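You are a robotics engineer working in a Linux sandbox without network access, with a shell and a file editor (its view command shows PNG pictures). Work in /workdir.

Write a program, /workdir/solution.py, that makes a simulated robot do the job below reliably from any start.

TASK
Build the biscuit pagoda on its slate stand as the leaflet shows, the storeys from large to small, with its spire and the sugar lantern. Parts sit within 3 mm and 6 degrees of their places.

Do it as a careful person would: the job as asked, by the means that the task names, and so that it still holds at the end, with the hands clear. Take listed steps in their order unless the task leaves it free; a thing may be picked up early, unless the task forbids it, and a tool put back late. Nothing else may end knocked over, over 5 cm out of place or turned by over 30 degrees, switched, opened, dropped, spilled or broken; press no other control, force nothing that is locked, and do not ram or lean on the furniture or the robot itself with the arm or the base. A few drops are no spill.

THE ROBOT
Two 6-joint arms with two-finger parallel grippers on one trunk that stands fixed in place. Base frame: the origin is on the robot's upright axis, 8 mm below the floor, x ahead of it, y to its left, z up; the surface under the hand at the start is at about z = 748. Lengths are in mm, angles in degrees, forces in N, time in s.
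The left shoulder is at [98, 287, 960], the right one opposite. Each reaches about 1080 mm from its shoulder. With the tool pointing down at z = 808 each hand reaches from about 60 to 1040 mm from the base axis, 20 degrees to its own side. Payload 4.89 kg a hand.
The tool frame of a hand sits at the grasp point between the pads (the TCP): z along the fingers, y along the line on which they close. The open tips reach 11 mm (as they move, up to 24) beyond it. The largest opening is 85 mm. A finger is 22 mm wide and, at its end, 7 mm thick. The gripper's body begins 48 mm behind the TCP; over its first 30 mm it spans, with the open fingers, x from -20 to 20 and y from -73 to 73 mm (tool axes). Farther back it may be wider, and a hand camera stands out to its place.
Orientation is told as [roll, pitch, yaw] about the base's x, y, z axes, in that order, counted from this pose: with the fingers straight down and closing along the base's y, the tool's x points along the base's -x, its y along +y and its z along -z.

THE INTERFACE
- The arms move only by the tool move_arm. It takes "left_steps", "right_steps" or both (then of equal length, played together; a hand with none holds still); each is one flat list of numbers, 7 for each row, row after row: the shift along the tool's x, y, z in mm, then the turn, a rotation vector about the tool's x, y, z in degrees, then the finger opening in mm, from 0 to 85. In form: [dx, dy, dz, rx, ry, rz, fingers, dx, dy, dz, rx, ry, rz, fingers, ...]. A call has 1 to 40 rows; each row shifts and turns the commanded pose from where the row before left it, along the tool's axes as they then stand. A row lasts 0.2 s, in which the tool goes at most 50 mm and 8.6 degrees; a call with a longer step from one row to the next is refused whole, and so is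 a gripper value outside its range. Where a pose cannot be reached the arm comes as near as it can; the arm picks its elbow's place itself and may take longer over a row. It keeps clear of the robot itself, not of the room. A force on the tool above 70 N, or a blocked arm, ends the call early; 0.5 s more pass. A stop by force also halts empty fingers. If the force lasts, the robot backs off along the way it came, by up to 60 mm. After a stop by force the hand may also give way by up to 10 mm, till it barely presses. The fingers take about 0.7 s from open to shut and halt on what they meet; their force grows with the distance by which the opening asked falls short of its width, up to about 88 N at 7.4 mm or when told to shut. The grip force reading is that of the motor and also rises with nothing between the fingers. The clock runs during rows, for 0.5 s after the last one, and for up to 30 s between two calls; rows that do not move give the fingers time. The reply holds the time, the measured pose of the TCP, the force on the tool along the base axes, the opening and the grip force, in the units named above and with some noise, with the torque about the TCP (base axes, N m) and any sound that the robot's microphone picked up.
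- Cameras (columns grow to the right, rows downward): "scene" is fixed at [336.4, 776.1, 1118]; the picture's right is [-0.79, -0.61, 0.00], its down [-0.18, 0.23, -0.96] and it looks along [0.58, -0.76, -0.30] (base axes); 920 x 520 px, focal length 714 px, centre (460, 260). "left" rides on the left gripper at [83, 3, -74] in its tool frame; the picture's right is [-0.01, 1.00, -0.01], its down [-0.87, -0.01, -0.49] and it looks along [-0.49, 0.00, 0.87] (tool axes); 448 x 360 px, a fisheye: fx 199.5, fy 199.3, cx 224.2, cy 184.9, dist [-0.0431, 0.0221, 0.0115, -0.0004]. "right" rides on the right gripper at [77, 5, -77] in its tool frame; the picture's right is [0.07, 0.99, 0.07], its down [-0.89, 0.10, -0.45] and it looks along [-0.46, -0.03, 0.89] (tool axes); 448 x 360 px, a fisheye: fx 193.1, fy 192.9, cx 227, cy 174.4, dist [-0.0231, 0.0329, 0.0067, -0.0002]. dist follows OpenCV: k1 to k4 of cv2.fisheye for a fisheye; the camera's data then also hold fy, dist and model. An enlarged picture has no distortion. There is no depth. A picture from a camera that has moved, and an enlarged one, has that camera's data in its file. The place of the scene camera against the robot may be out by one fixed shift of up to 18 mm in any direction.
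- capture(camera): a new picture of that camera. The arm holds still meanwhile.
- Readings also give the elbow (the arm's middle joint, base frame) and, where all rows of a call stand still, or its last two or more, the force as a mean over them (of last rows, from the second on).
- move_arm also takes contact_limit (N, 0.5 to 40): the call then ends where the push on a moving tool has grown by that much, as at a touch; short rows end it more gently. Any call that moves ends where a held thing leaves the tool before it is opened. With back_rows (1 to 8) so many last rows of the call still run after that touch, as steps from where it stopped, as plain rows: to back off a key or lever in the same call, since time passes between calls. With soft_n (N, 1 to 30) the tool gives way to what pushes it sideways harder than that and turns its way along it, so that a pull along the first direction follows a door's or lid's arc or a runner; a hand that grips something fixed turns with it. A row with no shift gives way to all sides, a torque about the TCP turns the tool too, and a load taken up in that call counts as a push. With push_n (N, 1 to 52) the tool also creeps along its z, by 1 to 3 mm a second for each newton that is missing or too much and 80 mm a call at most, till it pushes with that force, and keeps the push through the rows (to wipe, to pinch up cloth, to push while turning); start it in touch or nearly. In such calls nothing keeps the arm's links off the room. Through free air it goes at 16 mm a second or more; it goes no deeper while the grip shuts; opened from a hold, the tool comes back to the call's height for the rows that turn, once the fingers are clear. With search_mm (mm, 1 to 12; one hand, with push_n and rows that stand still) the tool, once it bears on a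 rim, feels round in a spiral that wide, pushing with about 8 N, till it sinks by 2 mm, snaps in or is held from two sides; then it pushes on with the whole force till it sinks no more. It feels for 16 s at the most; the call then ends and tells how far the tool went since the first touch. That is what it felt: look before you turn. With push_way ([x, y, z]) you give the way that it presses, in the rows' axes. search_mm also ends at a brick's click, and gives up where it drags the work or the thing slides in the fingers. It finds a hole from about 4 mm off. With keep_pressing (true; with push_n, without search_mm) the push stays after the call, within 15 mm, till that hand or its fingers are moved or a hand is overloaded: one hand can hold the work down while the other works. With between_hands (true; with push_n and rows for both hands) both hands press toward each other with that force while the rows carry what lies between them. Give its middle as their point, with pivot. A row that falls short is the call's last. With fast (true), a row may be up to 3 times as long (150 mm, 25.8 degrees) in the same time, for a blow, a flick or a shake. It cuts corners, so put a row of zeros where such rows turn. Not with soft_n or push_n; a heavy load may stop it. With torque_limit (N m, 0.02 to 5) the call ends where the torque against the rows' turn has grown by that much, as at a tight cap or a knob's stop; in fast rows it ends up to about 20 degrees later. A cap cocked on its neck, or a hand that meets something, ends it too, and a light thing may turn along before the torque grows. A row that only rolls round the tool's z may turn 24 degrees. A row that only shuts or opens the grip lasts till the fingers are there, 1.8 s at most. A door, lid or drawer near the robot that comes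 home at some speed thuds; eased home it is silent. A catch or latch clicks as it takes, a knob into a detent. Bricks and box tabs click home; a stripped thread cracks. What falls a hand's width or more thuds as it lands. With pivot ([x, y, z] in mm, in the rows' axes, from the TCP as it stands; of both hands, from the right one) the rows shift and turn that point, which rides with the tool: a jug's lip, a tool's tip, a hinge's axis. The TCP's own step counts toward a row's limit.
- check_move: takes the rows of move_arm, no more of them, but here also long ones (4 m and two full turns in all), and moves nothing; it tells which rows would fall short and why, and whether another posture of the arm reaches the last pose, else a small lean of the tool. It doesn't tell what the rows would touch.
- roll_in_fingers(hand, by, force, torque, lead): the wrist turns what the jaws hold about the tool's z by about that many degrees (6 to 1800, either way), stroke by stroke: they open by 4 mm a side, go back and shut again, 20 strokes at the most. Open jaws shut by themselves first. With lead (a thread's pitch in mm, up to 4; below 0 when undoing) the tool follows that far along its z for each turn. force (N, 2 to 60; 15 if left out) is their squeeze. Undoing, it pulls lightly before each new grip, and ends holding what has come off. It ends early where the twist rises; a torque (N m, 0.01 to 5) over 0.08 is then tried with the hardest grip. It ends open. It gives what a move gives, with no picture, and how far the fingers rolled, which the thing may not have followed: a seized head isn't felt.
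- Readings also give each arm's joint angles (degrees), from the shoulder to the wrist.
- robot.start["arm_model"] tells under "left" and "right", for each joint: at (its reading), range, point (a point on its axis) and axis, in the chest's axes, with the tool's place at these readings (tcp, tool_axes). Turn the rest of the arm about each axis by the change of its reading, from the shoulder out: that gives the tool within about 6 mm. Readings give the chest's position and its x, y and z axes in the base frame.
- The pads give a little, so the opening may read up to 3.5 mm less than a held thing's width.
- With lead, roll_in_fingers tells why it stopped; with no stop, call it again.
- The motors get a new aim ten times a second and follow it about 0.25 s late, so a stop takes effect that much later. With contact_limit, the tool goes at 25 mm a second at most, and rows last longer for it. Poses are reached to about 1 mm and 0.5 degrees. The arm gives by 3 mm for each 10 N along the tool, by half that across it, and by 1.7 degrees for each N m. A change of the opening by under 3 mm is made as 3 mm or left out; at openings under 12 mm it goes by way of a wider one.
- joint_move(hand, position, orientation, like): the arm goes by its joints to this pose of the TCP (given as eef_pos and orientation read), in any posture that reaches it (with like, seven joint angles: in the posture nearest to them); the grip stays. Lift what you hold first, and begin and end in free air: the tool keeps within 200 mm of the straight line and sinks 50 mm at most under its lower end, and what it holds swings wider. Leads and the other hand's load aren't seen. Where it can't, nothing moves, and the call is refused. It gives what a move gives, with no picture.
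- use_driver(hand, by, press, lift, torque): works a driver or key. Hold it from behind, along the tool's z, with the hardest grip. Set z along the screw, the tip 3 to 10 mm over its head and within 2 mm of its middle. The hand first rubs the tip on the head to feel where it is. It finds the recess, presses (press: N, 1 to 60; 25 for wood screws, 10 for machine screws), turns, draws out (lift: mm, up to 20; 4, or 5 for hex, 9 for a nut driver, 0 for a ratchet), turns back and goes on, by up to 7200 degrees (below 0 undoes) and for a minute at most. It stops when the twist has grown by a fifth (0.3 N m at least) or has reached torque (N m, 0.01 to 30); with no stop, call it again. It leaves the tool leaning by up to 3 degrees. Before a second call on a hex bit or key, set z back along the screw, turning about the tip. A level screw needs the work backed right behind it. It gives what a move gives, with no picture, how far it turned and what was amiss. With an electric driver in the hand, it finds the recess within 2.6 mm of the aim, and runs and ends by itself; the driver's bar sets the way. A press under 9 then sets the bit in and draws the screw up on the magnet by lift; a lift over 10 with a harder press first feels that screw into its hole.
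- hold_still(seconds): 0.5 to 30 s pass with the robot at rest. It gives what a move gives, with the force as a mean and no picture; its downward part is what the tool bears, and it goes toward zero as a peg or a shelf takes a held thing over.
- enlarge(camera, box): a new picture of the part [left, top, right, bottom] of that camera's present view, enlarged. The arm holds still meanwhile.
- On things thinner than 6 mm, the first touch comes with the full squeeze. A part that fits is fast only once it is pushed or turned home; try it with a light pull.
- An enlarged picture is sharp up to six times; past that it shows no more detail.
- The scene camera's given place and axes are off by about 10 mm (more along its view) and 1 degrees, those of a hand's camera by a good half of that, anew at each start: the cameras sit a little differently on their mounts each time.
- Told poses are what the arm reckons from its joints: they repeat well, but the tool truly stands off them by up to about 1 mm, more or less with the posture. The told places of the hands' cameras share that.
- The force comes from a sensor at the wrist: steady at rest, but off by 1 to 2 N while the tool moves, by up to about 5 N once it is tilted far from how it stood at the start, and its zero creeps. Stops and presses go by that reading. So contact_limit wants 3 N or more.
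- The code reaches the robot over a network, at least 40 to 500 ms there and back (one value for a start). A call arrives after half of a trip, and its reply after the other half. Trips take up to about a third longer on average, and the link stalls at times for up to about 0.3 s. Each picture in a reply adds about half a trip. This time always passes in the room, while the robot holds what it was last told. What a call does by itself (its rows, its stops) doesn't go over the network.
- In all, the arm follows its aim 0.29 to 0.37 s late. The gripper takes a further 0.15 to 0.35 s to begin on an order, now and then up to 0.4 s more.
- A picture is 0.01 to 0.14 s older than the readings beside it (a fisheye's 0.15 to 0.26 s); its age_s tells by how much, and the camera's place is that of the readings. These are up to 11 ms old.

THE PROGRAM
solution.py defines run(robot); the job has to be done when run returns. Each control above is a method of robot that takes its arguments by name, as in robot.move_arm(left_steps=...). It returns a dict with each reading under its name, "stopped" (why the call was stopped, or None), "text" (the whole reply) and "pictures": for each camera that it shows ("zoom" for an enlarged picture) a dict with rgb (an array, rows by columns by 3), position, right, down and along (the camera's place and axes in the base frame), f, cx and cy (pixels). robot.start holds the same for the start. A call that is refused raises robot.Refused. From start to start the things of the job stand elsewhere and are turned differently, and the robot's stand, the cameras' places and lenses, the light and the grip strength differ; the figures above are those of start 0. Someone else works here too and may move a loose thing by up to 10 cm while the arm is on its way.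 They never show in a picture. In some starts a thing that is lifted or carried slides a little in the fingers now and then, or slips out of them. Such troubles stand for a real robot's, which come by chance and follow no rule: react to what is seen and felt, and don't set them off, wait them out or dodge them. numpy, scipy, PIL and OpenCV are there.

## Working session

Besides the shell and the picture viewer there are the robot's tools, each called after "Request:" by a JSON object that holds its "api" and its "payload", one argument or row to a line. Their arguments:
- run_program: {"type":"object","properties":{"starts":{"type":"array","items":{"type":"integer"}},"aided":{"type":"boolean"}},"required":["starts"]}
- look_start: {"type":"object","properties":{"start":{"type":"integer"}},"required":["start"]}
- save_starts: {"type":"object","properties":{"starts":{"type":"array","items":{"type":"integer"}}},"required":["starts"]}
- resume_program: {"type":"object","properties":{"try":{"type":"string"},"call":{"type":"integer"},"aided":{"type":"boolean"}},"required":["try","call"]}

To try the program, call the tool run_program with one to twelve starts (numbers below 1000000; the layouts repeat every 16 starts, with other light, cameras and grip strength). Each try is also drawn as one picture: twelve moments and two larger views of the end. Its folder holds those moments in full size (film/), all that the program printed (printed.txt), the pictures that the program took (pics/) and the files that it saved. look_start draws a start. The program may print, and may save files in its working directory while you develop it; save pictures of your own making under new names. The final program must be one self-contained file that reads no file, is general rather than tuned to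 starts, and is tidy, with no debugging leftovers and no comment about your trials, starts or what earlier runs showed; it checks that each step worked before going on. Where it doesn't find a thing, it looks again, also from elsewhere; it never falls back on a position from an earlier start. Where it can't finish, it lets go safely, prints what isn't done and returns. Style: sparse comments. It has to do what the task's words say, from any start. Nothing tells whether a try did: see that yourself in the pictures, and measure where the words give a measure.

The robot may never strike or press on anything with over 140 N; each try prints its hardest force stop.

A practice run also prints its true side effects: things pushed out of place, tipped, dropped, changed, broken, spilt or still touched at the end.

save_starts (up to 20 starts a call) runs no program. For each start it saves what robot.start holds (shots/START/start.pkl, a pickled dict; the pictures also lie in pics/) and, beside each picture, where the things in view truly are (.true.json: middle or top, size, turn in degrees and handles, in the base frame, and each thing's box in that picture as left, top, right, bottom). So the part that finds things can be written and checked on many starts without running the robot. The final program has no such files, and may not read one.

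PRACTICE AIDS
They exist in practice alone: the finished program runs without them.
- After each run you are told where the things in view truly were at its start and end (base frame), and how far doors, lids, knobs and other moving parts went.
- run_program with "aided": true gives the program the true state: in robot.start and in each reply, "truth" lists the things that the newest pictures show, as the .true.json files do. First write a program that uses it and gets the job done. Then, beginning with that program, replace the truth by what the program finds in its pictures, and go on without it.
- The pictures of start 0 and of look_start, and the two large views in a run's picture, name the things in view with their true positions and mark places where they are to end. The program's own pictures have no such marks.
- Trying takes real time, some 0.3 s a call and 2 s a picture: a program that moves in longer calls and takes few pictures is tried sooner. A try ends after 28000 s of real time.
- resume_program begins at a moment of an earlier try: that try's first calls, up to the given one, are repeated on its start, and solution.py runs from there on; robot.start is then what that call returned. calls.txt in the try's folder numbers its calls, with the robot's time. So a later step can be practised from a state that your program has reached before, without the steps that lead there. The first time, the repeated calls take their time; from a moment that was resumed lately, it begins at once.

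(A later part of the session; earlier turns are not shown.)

```bash
cd /workdir && ls && wc -l src/*.py dev/*.py && cat src/a_geom.py src/b_shapes.py
```

```text
dev
pics
runs
shots
solution.py
src
start0
    95 src/a_geom.py
   330 src/b_shapes.py
   335 src/c_vision.py
   112 src/d_kin.py
   268 src/e_cell.py
   245 src/f_find.py
   231 src/g_grasp.py
   303 src/h_build.py
    31 dev/ex1.py
    46 dev/ex2.py
    60 dev/ex_base.py
    30 dev/fit_stand.py
    62 dev/kin0.py
    54 dev/lib.py
    52 dev/mock.py
    12 dev/mont.py
    61 dev/proto.py
    25 dev/rect.py
    13 dev/run_survey.py
    10 dev/showshots.py
    10 dev/sub.py
    33 dev/t1.py
     8 dev/t2.py
    35 dev/t3.py
    21 dev/t4.py
    11 dev/t5.py
    21 dev/t6.py
    71 dev/wrap.py
  2585 total
"""Builds the biscuit pagoda: finds the parts with the cameras, plans grasps, and sets each part in by sight and touch."""
import contextlib
import itertools

import cv2
import numpy as np
from scipy import ndimage
from scipy.optimize import least_squares
from scipy.sparse.csgraph import dijkstra
from scipy.spatial.distance import cdist
from scipy.spatial.transform import Rotation

X, Y, Z = np.eye(3)
DOWN = np.diag([-1.0, 1.0, -1.0])


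# ---------------------------------------------------------------- geometry

def norm(v):
    return float(np.linalg.norm(v))


def unit(v):
    v = np.asarray(v, float)
    return v / np.maximum(np.linalg.norm(v, axis=-1, keepdims=True), 1e-12)


def cross(a, b):
    return np.array([a[1] * b[2] - a[2] * b[1], a[2] * b[0] - a[0] * b[2], a[0] * b[1] - a[1] * b[0]])


def rot(degrees):
    return cv2.Rodrigues(np.radians(np.asarray(degrees, float)))[0]


def rotvec(R):
    return Rotation.from_matrix(R[:3, :3]).as_rotvec(degrees=True)


def pose(p=(0, 0, 0), R=None):
    T = np.eye(4)
    T[:3, 3] = p
    if R is not None:
        T[:3, :3] = R
    return T


def turn(degrees):
    return pose(R=rot(degrees))


def inv(T):
    return pose(-T[:3, :3].T @ T[:3, 3], T[:3, :3].T)


def apply(T, points):
    return np.asarray(points, float) @ T[:3, :3].T + T[:3, 3]


def shifted(T, d):
    return pose(d) @ T


def angle(a, b):
    return float(np.degrees(np.arctan2(norm(cross(a, b)), np.dot(a, b))))


def angle_about(axis, a, b):
    return float(np.degrees(np.arctan2(cross(a, b) @ axis, a @ b - (a @ axis) * (b @ axis))))


def wrap(a, period=360.0):
    return (a + period / 2) % period - period / 2


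def heading(degrees):
    return np.array([np.cos(np.radians(degrees)), np.sin(np.radians(degrees)), 0.0])


def bearing(v):
    return float(np.degrees(np.arctan2(v[1], v[0])))


def axes(z, y):
    z = unit(z)
    x = unit(cross(y, z))
    return np.column_stack([x, cross(z, x), z])


def gap(A, B):
    """Distance and angle between two poses."""
    chord = min(1.0, norm(A[:3, :3] - B[:3, :3]) / np.sqrt(8))
    return norm(A[:3, 3] - B[:3, 3]), float(np.degrees(2 * np.arcsin(chord)))


# ---------------------------------------------------------------- shapes of the kit (mm, before its common scale)

SHARP, ROUNDED, ICING = range(3)


def box_distance(p, low, high):
    q = np.maximum(np.asarray(low) - p, p - np.asarray(high))
    return np.linalg.norm(np.maximum(q, 0), axis=-1) + np.minimum(q.max(-1), 0)


def both_distance(a, b):
    return np.hypot(np.maximum(a, 0), np.maximum(b, 0)) + np.minimum(np.maximum(a, b), 0)


def rectangle(x0, x1, y0, y1):
    return [(x0, y0), (x1, y0), (x1, y1), (x0, y1)]


def square(half, x=0.0, y=0.0):
    return rectangle(x - half, x + half, y - half, y + half)


def cross_socket(a=18.5, b=3.95):
    return [(a, -b), (a, b), (b, b), (b, a), (-b, a), (-b, b), (-a, b), (-a, -b), (-b, -b), (-b, -a), (b, -a), (b, -b)]


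def lattice(low, high, step):
    ticks = [np.linspace(a, b, max(2, int(round((b - a) / step)) + 1)) for a, b in zip(low, high)]
    return np.stack(np.meshgrid(*ticks, indexing='ij'), -1)


def spun(turns, step, period=360):
    return [rot(Z * yaw) @ R for R in turns for yaw in np.arange(0, period, step)]


class Figure:
    """Signed distance to a plane polygon."""

    def __init__(self, corners, cell=0.2):
        corners = np.array(corners, float)
        self.cell, self.low, self.high = cell, corners.min(0) - 12, corners.max(0) + 12
        mask = np.zeros((np.ceil((self.high - self.low) / cell).astype(int) + 1)[::-1], np.uint8)
        cv2.fillPoly(mask, [np.round((corners - self.low) / cell).astype(np.int32)], 1)
        self.table = (ndimage.distance_transform_edt(1 - mask) - ndimage.distance_transform_edt(mask)) * cell

    def __call__(self, u, v):
        cu, cv = np.clip(u, self.low[0], self.high[0]), np.clip(v, self.low[1], self.high[1])
        near = self.table[np.rint((cv - self.low[1]) / self.cell).astype(int),
                          np.rint((cu - self.low[0]) / self.cell).astype(int)]
        return near + 0.95 * np.hypot(u - cu, v - cv)


class Shape:
    colour = None
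    rounding = 0.0

    def __init__(self, low, high):
        self.low, self.high = np.array(low, float), np.array(high, float)
        self.middle = (self.low + self.high) / 2
        self.radius = norm(self.high - self.middle)
        self.rows = []

    def distance(self, p):
        return box_distance(p, self.low, self.high)

    def coloured(self, p):
        return np.ones(len(p), bool)

    def add_edge(self, a, b, n1, n2, kind=SHARP, step=2.5):
        a, b = np.array(a, float), np.array(b, float)
        length = norm(b - a)
        if length > 2:
            count = max(1, int(round((length - 1) / step)))
            for t in (0.5 + (np.arange(count) + 0.5) * (length - 1) / count) / length:
                self.rows.append([*(a + t * (b - a)), *unit(b - a), *n1, *n2, kind])

    def add_rim(self, corners, z, face=Z, hole=False, step=2.5):
        for a, b in zip(corners, corners[1:] + corners[:1]):
            side = unit([b[1] - a[1], a[0] - b[0], 0]) * (-1 if hole else 1)
            self.add_edge((*a, z), (*b, z), face, side, step=step)

    def add_uprights(self, half, z0, z1):
        for sx, sy in itertools.product((-1, 1), repeat=2):
            self.add_edge((sx * half, sy * half, z0), (sx * half, sy * half, z1), sx * X, sy * Y)

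    def finish(self, step):
        self.edges = np.array(self.rows)
        p = lattice(self.low, self.high, step).reshape(-1, 3)
        p = p[np.abs(self.distance(p)) < step / 2]
        for _ in range(3):
            n = unit(np.stack([self.distance(p + 0.7 * e) - self.distance(p - 0.7 * e) for e in (X, Y, Z)], 1))
            p = p - n * self.distance(p)[:, None]
        self.skin, self.normals = p, n

    def features(self, eye):
        """Points, directions and kinds of the edges that face an eye."""
        P, D, N1, N2 = (self.edges[:, i:i + 3] for i in (0, 3, 6, 9))
        kind = self.edges[:, 12]
        sight = unit(eye - P)
        a, b = (N1 * sight).sum(1), (N2 * sight).sum(1)
        outline = (a > 0) != (b > 0)
        keep = np.select([kind == SHARP, kind == ROUNDED], [outline | (np.minimum(a, b) > 0.12), outline], a > 0.3)
        keep &= np.abs((D * sight).sum(1)) < 0.95
        out = unit(np.cross(D, sight))
        out *= np.sign((out * (N1 + N2)).sum(1))[:, None]
        inset = (N1 + N2) / (1.001 + (N1 * N2).sum(1))[:, None]
        P = P + (self.rounding * outline)[:, None] * (out - inset)
        return P[keep], D[keep], kind[keep]


class Stand(Shape):
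    """Origin in the mouth of the plinth's socket, x along the slate."""
    lantern_hole = np.array([100.0, -35.0, -8.0])

    def __init__(self):
        super().__init__((-80, -70, -24), (130, 70, 0))
        self.add_rim(cross_socket(), 0, hole=True)
        self.add_rim(square(34), 0, step=4)
        self.add_rim(square(4.4, *self.lantern_hole[:2]), -8, hole=True, step=2)
        first = len(self.rows)
        self.add_rim(rectangle(-80, 130, -70, 70), -8, step=6)
        for row in self.rows[first:]:
            row[12] = ROUNDED
        self.rounding = 0.4
        self.finish(8)

    def distance(self, p):
        return np.minimum(box_distance(p, self.low, (130, 70, -8)), box_distance(p, (-34, -34, -9), (34, 34, 0)))


class Wall(Shape):
    """Origin in the middle, faces along y; the slot opens upward (1) or downward (-1)."""
    colour = 'amber'
    rounding = 0.6
    shoulder, tab = 21.0, 5.0
    period, lying, squeeze = 180, 90, 3.0

    def __init__(self, half, panes, slot):
        super().__init__((-half, -3.5, -26), (half, 3.5, 26))
        self.half, self.slot = half, slot
        right = [(16.8, -26), (18, -24.8), (18, -21), (half - 0.7, -21), (half, -20.3), (half, 20.3), (half - 0.7, 21),
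                 (18, 21), (18, 24.8), (16.8, 26), (5, 26), (3.85, 24.8), (3.85, -0.4)]
        corners = [(x * slot, z * slot) for x, z in right + [(-x, z) for x, z in right[::-1]]]
        self.figure = Figure(corners)
        sides = [unit([b[1] - a[1], 0, a[0] - b[0]]) for a, b in zip(corners, corners[1:] + corners[:1])]
        for i, (a, b) in enumerate(zip(corners, corners[1:] + corners[:1])):
            for s in (-1, 1):
                self.add_edge((a[0], 3.5 * s, a[1]), (b[0], 3.5 * s, b[1]), s * Y, sides[i], ROUNDED)
            if cross(sides[i - 1], sides[i])[1] < 0:
                self.add_edge((a[0], -3, a[1]), (a[0], 3, a[1]), sides[i - 1], sides[i], ROUNDED, 1.5)
        for s, hand in itertools.product((-1, 1), repeat=2):
            bars = hand * np.linspace(11, half - 4, panes + 1)
            lines = [((a, z), (b, z)) for z in (-17, -8, 8, 17) for a, b in zip(bars, bars[1:])]
            lines += [((x, -8), (x, 8)) for x in bars]
            lines += [((x, 8 * up), (x, 17 * up)) for x in bars[[0, -1]] for up in (-1, 1)]
            for a, b in lines:
                self.add_edge((a[0], 3.7 * s, a[1]), (b[0], 3.7 * s, b[1]), s * Y, s * Y, ICING, 4.2)
        self.finish(3.5)

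    def distance(self, p):
        return both_distance(self.figure(p[..., 0], p[..., 2]), np.abs(p[..., 1]) - 3.5)

    def postures(self):
        yield spun([np.eye(3)], 6, 180)
        yield spun([rot(X * 90)], 8)
        yield spun([rot(X * lean) @ rot(Y * edge) for lean in (25, 45, 62, 77) for edge in (0, 90, 180, 270)], 12)
        yield spun([rot(Y * edge) for edge in (-12, 12, 90, 168, 180, 192, 270)], 10, 180)


class Roof(Shape):
    """Origin in the mouth of the socket on its underside."""
    colour = 'green'
    height, block, eave = 26.0, 25.0, 3.8
    period, lying, squeeze = 90, 0, 6.0
    rounding = 0.3

    def __init__(self, half, top):
        super().__init__((-half, -half, 0), (half, half, self.height))
        self.half = half
        self.add_rim(square(4.4) if top else cross_socket(), self.height, hole=True, step=1.5 if top else 2.5)
        self.add_rim(cross_socket(), 0, face=-Z, hole=True)
        self.add_rim(square(self.block), self.height, step=3)
        self.add_uprights(self.block, 17, self.height)
        ticks = np.linspace(-half, half, 25)
        for quarter in range(4):
            R = rot(Z * 90 * quarter)
            for a, b in zip(ticks, ticks[1:]):
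                A, B = (R @ (half, t, self.upturn(t / half)) for t in (a, b))
                self.add_edge(A, B, R @ X, -Z, ROUNDED, 9)
                self.add_edge(A + Z * self.eave, B + Z * self.eave, R @ X, Z, ROUNDED, 9)
        self.finish(6)

    @staticmethod
    def upturn(t):
        return 0.6 + 6.0 * np.abs(t) ** 2.8

    def distance(self, p):
        ax, ay = np.abs(p[..., 0]), np.abs(p[..., 1])
        far = np.maximum(np.maximum(ax, ay), 1)
        out = np.clip((far - self.block) / (self.half - self.block), 0, 1)
        under = self.upturn(np.minimum(ax, ay) / far) * out ** 2
        over = under + self.eave + (16 - self.eave) * (1 - out) ** 1.7
        skirt = both_distance(both_distance(ax - self.half, ay - self.half),
                              0.92 * np.maximum(under - p[..., 2], p[..., 2] - over))
        return np.minimum(skirt, box_distance(p, (-self.block, -self.block, 0), (self.block, self.block, self.height)))

    def postures(self):
        yield spun([np.eye(3)], 4, 90)
        yield spun([rot(heading(way) * lean) for lean in (8, 16, 26) for way in (0, 30, 60)], 6)


class Ornament(Shape):
    """A turned piece; origin at the foot of its peg. Stations are the heights and radii at which to grip it."""
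    colour = 'amber'
    peg = 12.0
    period, squeeze = 15, 4.0

    def __init__(self, profile, stations, band, lying):
        profile = np.array(profile, float)
        wide, self.length = profile.max(0)
        super().__init__((-wide, -wide, 0), (wide, wide, self.length))
        self.stations, self.band, self.lying = stations, band, lying
        self.figure = Figure(np.vstack([profile, profile[::-1] * (-1, 1)]))
        along = unit(np.diff(profile, axis=0))
        normal = np.stack([along[:, 1], -along[:, 0]], 1)
        for i in range(1, len(profile) - 1):
            r, z = profile[i]
            bend = along[i - 1, 0] * along[i, 1] - along[i - 1, 1] * along[i, 0]
            if bend > 0:
                for phi in np.linspace(0, 360, int(r * 2.6), endpoint=False):
                    h = heading(phi)
                    n1, n2 = (n[0] * h + n[1] * Z for n in normal[i - 1:i + 1])
                    self.rows.append([*(r * h + z * Z), *heading(phi + 90), *n1, *n2, ROUNDED])
        flanks = []
        for a, b, d, n in zip(profile, profile[1:], along, normal):
            count = int(norm(b - a) / 1.5)
            if n[0] > 0.3:
                flanks += [[*(a + (k + 0.5) / count * (b - a)), *d, *n] for k in range(count)]
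        self.flanks = np.array(flanks)
        self.finish(2.5)

    def distance(self, p):
        return self.figure(np.hypot(p[..., 0], p[..., 1]), p[..., 2])

    def coloured(self, p):
        return (p[:, 2] > self.band[0]) & (p[:, 2] < self.band[1])

    def postures(self):
        yield [np.eye(3)] + spun([rot(X * self.lying)], 8)
        yield [R for lean in (14, 28, 40, 52, 64, 76, 108) for R in spun([rot(X * lean)], 11 / np.sin(np.radians(lean)))]

    def features(self, eye):
        found = [super().features(eye)]
        r, z, dr, dz, nr, nz = self.flanks.T
        c = (r - nz * (eye[2] - z) / nr) / max(np.hypot(eye[0], eye[1]), 1e-6)
        ok = np.abs(c) < 0.97
        for s in (-1, 1):
            phi = np.arctan2(eye[1], eye[0]) + s * np.arccos(c[ok])
            h = np.stack([np.cos(phi), np.sin(phi)], 1)
            found.append((np.c_[h * r[ok, None], z[ok]], np.c_[h * dr[ok, None], dz[ok]], np.full(len(h), ROUNDED)))
        return tuple(np.concatenate(column) for column in zip(*found))


def spire_shape():
    profile = [(0, 0), (2.8, 0), (3.9, 1.2), (3.9, 12), (10, 12), (10, 24), (3.3, 31)]
    for i in range(7):
        z, r = 33.0 + 4.88 * i, 7.45 - 0.3 * i
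        profile += [(2.9, z - 0.3), (r, z), (r, z + 1.4), (2.9, z + 1.9)]
    return Ornament(profile + [(2.9, 65.5), (4.3, 71.3), (1.1, 79), (0, 79)],
                    stations=[(21.0, 10.0)], band=(-1, 80), lying=96)


def lantern_shape():
    return Ornament([(0, 0), (2.8, 0), (3.9, 1.2), (3.9, 12), (12.5, 12), (13, 12.5), (13, 15.3), (12.3, 16), (6, 16),
                     (6, 34), (11.5, 34), (12, 34.5), (12, 36.4), (11.4, 37), (9.5, 37), (9.5, 52), (15, 52),
                     (15, 54.8), (4.8, 61.2), (3, 67), (0, 67)],
                    stations=[(53.4, 15.0), (14.0, 13.0)], band=(37.5, 51.5), lying=87)


class Bumps(Shape):
    """Low obstacles, given as a mask over a plan that starts at the origin."""

    def __init__(self, mask, cell, height):
        super().__init__((0, 0, -20), (*(np.array(mask.shape) - 1) * cell, height))
        self.cell, self.table = cell, (ndimage.distance_transform_edt(~mask) - ndimage.distance_transform_edt(mask)) * cell

    def distance(self, p):
        i, j = (np.clip(np.rint(p[..., k] / self.cell), 0, self.table.shape[k] - 1).astype(int) for k in (0, 1))
        return both_distance(self.table[i, j], p[..., 2] - self.high[2])


class Body:
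    def __init__(self, name, shape, T=None, scale=1.0):
        self.name, self.shape, self.T, self.scale = name, shape, T, scale

    def at(self, T):
        return Body(self.name, self.shape, T, self.scale)

    def world(self, p):
        return apply(self.T, np.asarray(p, float) * self.scale)

    def local(self, p):
        return (np.asarray(p) - self.T[:3, 3]) @ self.T[:3, :3] / self.scale

    @property
    def middle(self):
        return self.world(self.shape.middle)

    @property
    def radius(self):
        return self.shape.radius * self.scale

    def distance(self, p):
        return self.shape.distance(self.local(p)) * self.scale

    def hides(self, points, eye):
        p = self.local(points)
        ray = self.local(eye) - p
        d = unit(ray)
        d = np.where(np.abs(d) < 1e-9, 1e-9, d)
        a, b = (self.shape.low - p) / d, (self.shape.high - p) / d
        enter = np.maximum(np.minimum(a, b).max(1), 1.0)
        leave = np.minimum(np.maximum(a, b).min(1), np.linalg.norm(ray, axis=1))
        hit = leave > enter
        if hit.any():
            t = enter[hit, None] + (leave - enter)[hit, None] * np.linspace(0.02, 0.99, 36) ** 1.4
            hit[hit] = (self.shape.distance(p[hit, None] + t[..., None] * d[hit, None]) < -0.3).any(1)
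        return hit
```

```bash
cd /workdir && cat src/d_kin.py src/e_cell.py
```

```text
# ---------------------------------------------------------------- the arms

def tip_reach(opening):
    return 11 + 0.925 * (np.sqrt(57.15 ** 2 - (opening / 2 - 4.9) ** 2) - 43.0)


def chain(a, b, radius, count):
    return np.c_[np.linspace(a, b, count), np.full(count, radius)]


def hand_balls(opening, camera):
    """The gripper and its camera as balls (x, y, z, radius) in the tool frame."""
    h, tip = opening / 2, tip_reach(opening)
    pads = [chain((x, h + 3.5, tip - 3.5), (x, h + 3.5, tip - 35), 3.5, 7) for x in (-7.5, -2.5, 2.5, 7.5)]
    pads += [chain((x, h, tip), (x, h + 7, tip), 0.0, 2) for x in (-11, 11)]
    finger = [chain((x, h + 8, tip - 11), (x, h + 9, tip - 35), 5.5, 4) for x in (-3, 3)]
    knuckle = (52 + 0.26 * h, -53 - 0.5 * h)
    for x in (-1, 1):
        finger += [chain((6 * x, h + 11, tip - 45), (6 * x, h + 23, tip - 51), 9, 2),
                   chain((11 * x, h + 9, tip - 48), (11 * x, 14, -72), 8, 5),
                   chain((5 * x, h + 23, tip - 56), (5 * x, *knuckle), 10, 4),
                   chain((5 * x, *knuckle), (5 * x, 36, -86), 11, 3)]
    mirror = np.array([1, -1, 1, 1])
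    pads, finger = np.vstack(pads), np.vstack(finger)
    case = apply(camera, (0, 0, -13))
    return np.vstack([pads, pads * mirror, finger, finger * mirror,
                      chain((0, -22, -69), (0, 22, -69), 22, 3), chain((0, 0, -95), (0, 0, -170), 41, 4),
                      [[*case, 28]], chain(case + (-20, 0, -14), (38, 0, -122), 10, 4), [[-50, 0, -108, 26]]])


class Kinematics:
    """Closed-form kinematics of one arm in the posture family that it starts in."""

    def __init__(self, model, chest):
        keep = [0, 1, 3, 4, 5, 6]
        self.at = np.array(model['at'])[keep]
        self.roll_limit = min(model['range'][6][1], 180) - 4
        point = apply(chest, np.array(model['point'])[keep])
        axis = unit(np.array(model['axis'])[keep] @ chest[:3, :3].T)
        tcp = apply(chest, model['tcp'])
        tool = chest[:3, :3] @ np.array(model['tool_axes']).T
        self.base = np.array([point[0][0], point[0][1], point[1][2]])
        side = axis[1]
        flat = point - np.outer(point @ side, side)
        self.upper, self.fore = norm(flat[2] - flat[1]), norm(flat[3] - flat[2])
        self.hand = (tcp - point[4]) @ tool[:, 2]
        wrist = tcp - self.hand * tool[:, 2]
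        self.link = abs((wrist - point[4]) @ axis[4])
        self.offset = (wrist - self.base) @ side
        self.fore_offset = (point[3] - self.base) @ side
        self.roll_sign = np.sign(axis[5] @ tool[:, 2])
        self.roll_zero = 0.0
        self.roll_zero = self.at[5] - self.roll(pose(tcp, tool))

    def frame(self, p, z):
        wrist = p - self.hand * z
        d = wrist - self.base
        out = heading(bearing(d) - np.degrees(np.arcsin(np.clip(self.offset / max(np.hypot(d[0], d[1]), 1), -1, 1))))
        side = np.array([-out[1], out[0], 0.0])
        return wrist, out, side, unit(cross(z, side))

    def roll(self, T):
        link = self.frame(T[:3, 3], T[:3, 2])[3]
        return wrap(self.roll_zero + self.roll_sign * angle_about(T[:3, 2], -link, T[:3, 0]))

    def with_roll(self, p, z, roll):
        link = self.frame(p, z)[3]
        x = rot(z * self.roll_sign * (roll - self.roll_zero)) @ -link
        return pose(p, np.column_stack([x, cross(z, x), z]))

    def spare(self, T, askew=0.94):
        """Reach left over at this pose in mm; negative where it is out of reach or near a singularity."""
        wrist, out, side, link = self.frame(T[:3, 3], T[:3, 2])
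        d = wrist - self.link * link - self.base
        if abs(T[:3, 2] @ side) > askew or d @ out < 200 or abs(self.roll(T)) > self.roll_limit:
            return -100.0
        return self.upper + self.fore - float(np.hypot(d @ out, d[2]))

    def balls(self, T):
        wrist, out, side, link = self.frame(T[:3, 3], T[:3, 2])
        knee = wrist - self.link * link
        r, z = (knee - self.base) @ out, knee[2] - self.base[2]
        span = min(np.hypot(r, z), self.upper + self.fore - 0.01)
        rise = np.arctan2(z, r) + np.arccos(np.clip((self.upper ** 2 + span ** 2 - self.fore ** 2) / (2 * self.upper * span), -1, 1))
        elbow = self.base + self.upper * (np.cos(rise) * out + np.sin(rise) * Z)
        end = knee + side * (self.fore_offset - self.offset)
        away = side * np.sign(self.offset)
        return np.vstack([chain(wrist + 50 * T[:3, 2], wrist - 25 * T[:3, 2], 45, 3),
                          chain(wrist - 40 * link, knee - 20 * link, 45, 3),
                          chain(knee - 40 * away, end - 20 * away, 45, 4),
                          chain(end, elbow + side * self.fore_offset, 47, 10),
                          chain(elbow, elbow + away * 150, 66, 4),
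                          chain(elbow + away * 138, self.base + away * 138, 60, 8)])

    def between(self, A, B, shares):
        """Poses along the straight line from A to B, rolling the last joint the way that its range allows."""
        za, zb = A[:3, 2], B[:3, 2]
        ra, rb = self.roll(A), self.roll(B)
        bend = unit(cross(za, zb)) * angle(za, zb)
        return [self.with_roll(A[:3, 3] + t * (B[:3, 3] - A[:3, 3]), rot(bend * t) @ za, ra + t * (rb - ra)) for t in shares]

    def path(self, A, B, step=30.0, swing=7.0, ease=True):
        count = max(1, int(np.ceil(norm(B[:3, 3] - A[:3, 3]) / step)))
        while True:
            pace = np.r_[0.15, 0.5, np.ones(count - 1), 0.5, 0.15] if ease else np.ones(count)
            way = self.between(A, B, np.cumsum(pace) / pace.sum())
            worst = max(gap(a, b)[1] for a, b in zip([A] + way, way))
            if worst <= swing or count > 300:
                return way
            count = max(count + 1, int(count * worst / swing))


class Setback(Exception):
    """A step didn't work; it is taken up again after a fresh look."""


class Arm:
    def __init__(self, side, start):
        self.side = side
        self.kin = Kinematics(start['arm_model'][side], pose(start['chest position'], np.array(start['chest axes']).T))
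        self.bias, self.mount = np.zeros(3), np.eye(4)
        self.held = self.hold = self.grip = None
        self.opening = 85.0
        self.read(start)
        picture = start['pictures'][side]
        self.lens = {k: v for k, v in picture.items() if k != 'rgb'}
        self.picture_size = np.array(picture['rgb'].shape[1::-1])
        self.told_camera = inv(self.T) @ camera_pose(picture)

    @property
    def camera(self):
        return self.told_camera @ self.mount

    def read(self, reply):
        R = Rotation.from_euler('xyz', reply[self.side + '_orientation'], degrees=True).as_matrix() @ DOWN
        self.T = pose(np.array(reply[self.side + '_eef_pos']) + self.bias, R)
        self.width = float(np.clip(reply[self.side + '_width'], 0, 85))
        self.squeeze = reply[self.side + '_finger_force']
        self.force = np.array(reply[self.side + '_ft_force'])
        if self.held:
            self.held.T = self.T @ self.hold

    def balls(self, way, opening=None):
        hand = hand_balls(self.width if opening is None else opening, self.told_camera)
        return np.array([np.vstack([np.c_[apply(T, hand[:, :3]), hand[:, 3]], self.kin.balls(T)]) for T in way])


class Cell:
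    """Moves the arms clear of everything known and takes the pictures."""
    TABLE = 748.0

    def __init__(self, robot):
        self.robot = robot
        self.arms = [Arm(side, robot.start) for side in ('left', 'right')]
        self.bodies = []
        self.board = self.TABLE + 12
        self.back = 1000.0
        self.bumps = []
        self.chance = np.random.default_rng(0)

    @property
    def clutter(self):
        """Height over the board up to which things of unknown place may reach."""
        return 85.0 if any(b.T is None for b in self.bodies) else 16.0

    def other(self, arm):
        return self.arms[1 - self.arms.index(arm)]

    def nearest_arms(self, point):
        return sorted(self.arms, key=lambda a: norm(a.kin.base - point))

    def known(self, *without):
        names = {b.name for b in without if b}
        return [b for b in self.bodies if b.T is not None and b.name not in names]

    # -- clearance

    def room(self, arm, way, opening=None, without=None, load=None, floor=None):
        """Least clearance of the arm and its load at each pose; negative where a pose is out of reach."""
        if min(arm.kin.spare(T) for T in way) < 3:
            return np.full(len(way), -99.0)
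        balls = arm.balls(way, opening)
        bulky = balls[..., 3] > 6
        height = balls[..., 2] - balls[..., 3] - self.board
        level = self.clutter if floor is None else np.where(bulky, 8.0, floor - self.board)
        behind = np.where(bulky, self.back + 0.45 * height - balls[..., 0] - balls[..., 3], 99)
        room = np.minimum(height - level, behind).min(1)
        if load:
            body, hold = load
            skin = apply(hold, body.shape.skin[::1 + len(body.shape.skin) // 150] * body.scale)
            carried = np.array([np.c_[apply(T, skin), np.zeros(len(skin))] for T in way])
            room = np.minimum(room, carried[..., 2].min(1) - self.board - self.clutter)
            balls = np.concatenate([balls, carried], 1)
        for body in self.known(without, arm.held) + self.bumps:
            near = np.linalg.norm(balls[..., :3] - body.middle, axis=2) < balls[..., 3] + body.radius + 25
            if near.any():
                clear = np.full(near.shape, 99.0)
                clear[near] = body.distance(balls[near][:, :3]) - balls[near][:, 3] - 3 * (balls[near][:, 3] > 6)
                room = np.minimum(room, clear.min(1))
        return room

    def apart(self, arm, way):
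        other = self.other(arm)
        mine, its = arm.balls(way), other.balls([other.T])[0]
        keep = (its[:, 3] > 12) | (np.arange(len(its)) % 4 == 0)
        mine, its = mine[:, keep].reshape(-1, 4), its[keep]
        return float((cdist(mine[:, :3], its[:, :3]) - mine[:, 3:] - its[:, 3]).min())

    def route(self, arm, goal, margin=18.0):
        """Corners of a clear way to the goal, or None. The clearance asked for grows with the distance from both ends."""
        start, kin = arm.T, arm.kin
        load = (arm.held, arm.hold) if arm.held else None
        ends = [min(3.0, self.room(arm, [T], load=load)[0] - 1) for T in (start, goal)]
        apart = min(30.0, self.apart(arm, [start, goal]) - 3)

        def free(way):
            need = np.minimum(*(end + margin / 90 * np.array([sum(gap(T, E)) for T in way]) for end, E in zip(ends, (start, goal))))
            return (self.room(arm, way, load=load) > np.minimum(need, margin)).all() and self.apart(arm, way) > apart

        def linked(A, B):
            return free(kin.between(A, B, (0.25, 0.5, 0.75))) and free(kin.path(A, B, margin + 2, 5))

        if linked(start, goal):
            return [goal]
        rng = np.random.default_rng(1)
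        nodes = [shifted(T, rng.uniform((-300, -220, -20), (60, 220, 260))) for T in kin.between(start, goal, rng.uniform(size=60))]
        for T, E in ((start, goal), (goal, start)):
            steps = [25 * Z, 70 * Z, 160 * Z, Z * (E[2, 3] - T[2, 3] + 25), -60 * T[:3, 2], -130 * T[:3, 2]]
            steps += [size * unit(rng.normal(size=3) + 0.6 * (Z - T[:3, 2] - X)) for size in np.linspace(30, 280, 36)]
            nodes += [shifted(T, d) for d in steps]
        nodes.sort(key=lambda T: gap(T, start)[0] + gap(T, goal)[0] - 0.5 * T[2, 3])
        trees = [[[start]], [[goal]]]
        for T in filter(lambda T: free([T]), nodes):
            joined = []
            for tree in trees:
                nearest = tree[:1] + sorted(tree[1:], key=lambda branch: sum(gap(branch[-1], T)))[:2]
                branch = next((branch for branch in nearest if linked(branch[-1], T)), None)
                if branch:
                    tree.append(branch + [T])
                    joined.append(branch)
            if len(joined) == 2:
                return joined[0][1:] + [T] + joined[1][::-1]
        return None

    # -- motion

    def read(self, reply):
        for arm in self.arms:
            if arm.side + '_eef_pos' in reply:
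                arm.read(reply)

    def play(self, arm, way, **options):
        """Drives the tool through these poses; returns why it stopped early, or None."""
        steps = [inv(a) @ b for a, b in zip([arm.T] + way, way)]
        rows = [[*D[:3, 3], *rotvec(D), arm.opening] for D in steps]
        for i in range(0, len(rows), 40):
            reply = self.robot.move_arm(**{arm.side + '_steps': [float(x) for row in rows[i:i + 40] for x in row]}, **options)
            self.read(reply)
            if reply['stopped']:
                return reply['stopped']
        return None

    def wait(self, seconds=0.6):
        self.read(self.robot.hold_still(seconds=seconds))

    def set_fingers(self, arm, opening):
        if opening != arm.opening:
            arm.opening = float(np.clip(opening, 0, 85))
            self.play(arm, [arm.T] * 3)

    def slide(self, arm, goal, step=10.0, limit=None):
        if abs(arm.kin.roll(goal) - arm.kin.roll(arm.T)) > 60 or arm.kin.spare(goal) < 0:
            raise Setback('the %s arm is at the end of its range' % arm.side)
        if self.apart(arm, [goal]) < 15 and not self.other(arm).held:
            self.park(self.other(arm))
        way = arm.kin.path(arm.T, goal, step, min(step, 7.0), ease=not limit)
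        return self.play(arm, way, **({'contact_limit': limit} if limit else {}))

    def settle(self, arm, goal, point=None, within=(0.25, 0.35)):
        """Works off the arm's own tracking error, as judged at a point that rides with the tool."""
        mark = np.zeros(3) if point is None else apply(inv(arm.T), point)
        for _ in range(6):
            if norm(apply(arm.T, mark) - apply(goal, mark)) < within[0] and gap(arm.T, goal)[1] < within[1]:
                return
            self.play(arm, arm.kin.path(arm.T, goal, 2.0, 1.0, ease=False) + [goal] * 2)

    def travel(self, arm, goal, make_room=True):
        for _ in range(3):
            corners = self.route(arm, goal) if self.apart(arm, [goal]) > 25 else None
            if corners is None and make_room and not self.other(arm).held:
                self.park(self.other(arm))
                corners = self.route(arm, goal)
            corners = corners or self.route(arm, goal, 7.0)
            if corners is None or self.apart(arm, [goal]) < 3:
                raise Setback('no clear way for the %s arm' % arm.side)
            way = []
            for a, b in zip([arm.T] + corners, corners):
                way += arm.kin.path(a, b, 30.0 if arm.held else 40.0)
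            stopped = self.play(arm, way)
            if stopped and arm.held:
                raise Setback(stopped)
            if not stopped and np.all(np.less(gap(arm.T, goal), (5, 2))):
                return
        raise Setback('the %s arm did not arrive' % arm.side)

    def park(self, arm):
        """Takes the arm to its own side, from where its camera overlooks the middle of the table."""
        home = self.eye_pose(arm, np.array([800, 70, self.board + 60]), 125 * np.sign(arm.kin.base[1]), 27, 560)
        if sum(gap(arm.T, home)) > 30:
            self.travel(arm, home, make_room=False)

    # -- pictures

    def view_of(self, arm, picture):
        balls = np.vstack([a.balls([a.T])[0] for a in self.arms])
        return View(picture, shifted(camera_pose(picture), arm.bias) @ arm.mount, balls)

    def capture(self, arm):
        return self.view_of(arm, self.robot.capture(camera=arm.side)['pictures'][arm.side])

    def zoom(self, arm, centre, radius):
        q = apply(inv(arm.T @ arm.camera), centre)
        if q[2] < 0.45 * norm(q):
            return self.capture(arm)
        half = np.clip(radius * norm(q) / q[2] ** 2, 0.17, 0.8)
        uv = lens_project(arm.lens, np.array([(*corner, 1) for corner in square(half, *(q[:2] / q[2]))]))
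        low = np.maximum([uv[[0, 3], 0].max(), uv[[0, 1], 1].max()], 0)
        high = np.minimum([uv[[1, 2], 0].min(), uv[[2, 3], 1].min()], arm.picture_size)
        if (high - low).min() < 16:
            return self.capture(arm)
        box = [int(round(x)) for x in (*low, *high)]
        return self.view_of(arm, self.robot.enlarge(camera=arm.side, box=box)['pictures']['zoom'])

    def eye_pose(self, arm, centre, azimuth, elevation, distance, spin=0.0):
        """Tool pose from which the camera sees the centre from that direction, past the fingers."""
        toward = -rot(heading(azimuth - 90) * elevation) @ heading(azimuth)
        R = axes(toward, heading(azimuth - 90)) @ rot(Z * spin) @ rot(Y * 15)
        return pose(centre - toward * distance - R @ arm.camera[:3, 3], R)

    def viewpoints(self, arm, centre, subjects, elevation, distance, taken, facing):
        """Clear poses that show the subjects well from other directions than the eyes already taken, best first."""
        home, other = bearing(arm.kin.base - centre), self.other(arm)
        options = []
        for swing, rise, more, spin in itertools.product(range(-90, 91, 15), (0, -10, 12, 25), (0, 60, 130, 220), (0, -45, 45)):
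            T = self.eye_pose(arm, centre, home + swing, elevation + rise, distance + more, spin)
            eye = apply(T, arm.camera[:3, 3])
            cost = abs(swing) / 300 + abs(rise) / 60 + more / 300 + abs(spin) / 200 + sum(gap(arm.T, T)) / 2000
            cost += sum(max(0, 55 - angle(eye - centre, e - centre)) / 25 for e in taken) + self.chance.uniform(0, 0.08)
            if facing is not None:
                cost += 2 * max(0, 0.6 - abs(unit(eye - centre) @ facing))
            options.append((cost, T, eye))
        found = []
        for cost, T, eye in sorted(options, key=lambda o: o[0]):
            if len(found) > 30 or len(found) > 3 and cost > min(f[0] for f in found):
                break
            if arm.kin.spare(T, 0.85) < 15 or self.room(arm, [T])[0] < 22 or self.apart(arm, [T]) < 50:
                continue
            balls = np.vstack([arm.balls([T])[0], other.balls([other.T])[0]])
            for body in subjects:
                points = body.world(body.shape.features(body.local(eye))[0][::4])
                cost += 2.5 * (1 - in_sight(points, eye, balls, self.known(body)).mean()) / len(subjects)
            found.append((cost, T))
        return [T for _, T in sorted(found, key=lambda f: f[0])]

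    def look(self, arm, centre, radius, subjects, count=2, elevation=45, distance=220, facing=None, taken=()):
        other, views = self.other(arm), []
        if not other.held and norm(other.T[:3, 3] - centre) < 330:
            self.park(other)
        for _ in range(count):
            options = self.viewpoints(arm, centre, subjects, elevation, distance, [*taken, *(v.eye for v in views)], facing)
            T = next((T for T in options[:4] if not other.held or self.route(arm, T)), None)
            if T is None:
                raise Setback('no viewpoint for the %s arm' % arm.side)
            if sum(gap(arm.T, T)) > 30:
                self.travel(arm, T)
                self.wait()
            views.append(self.zoom(arm, centre, radius))
        return views
```

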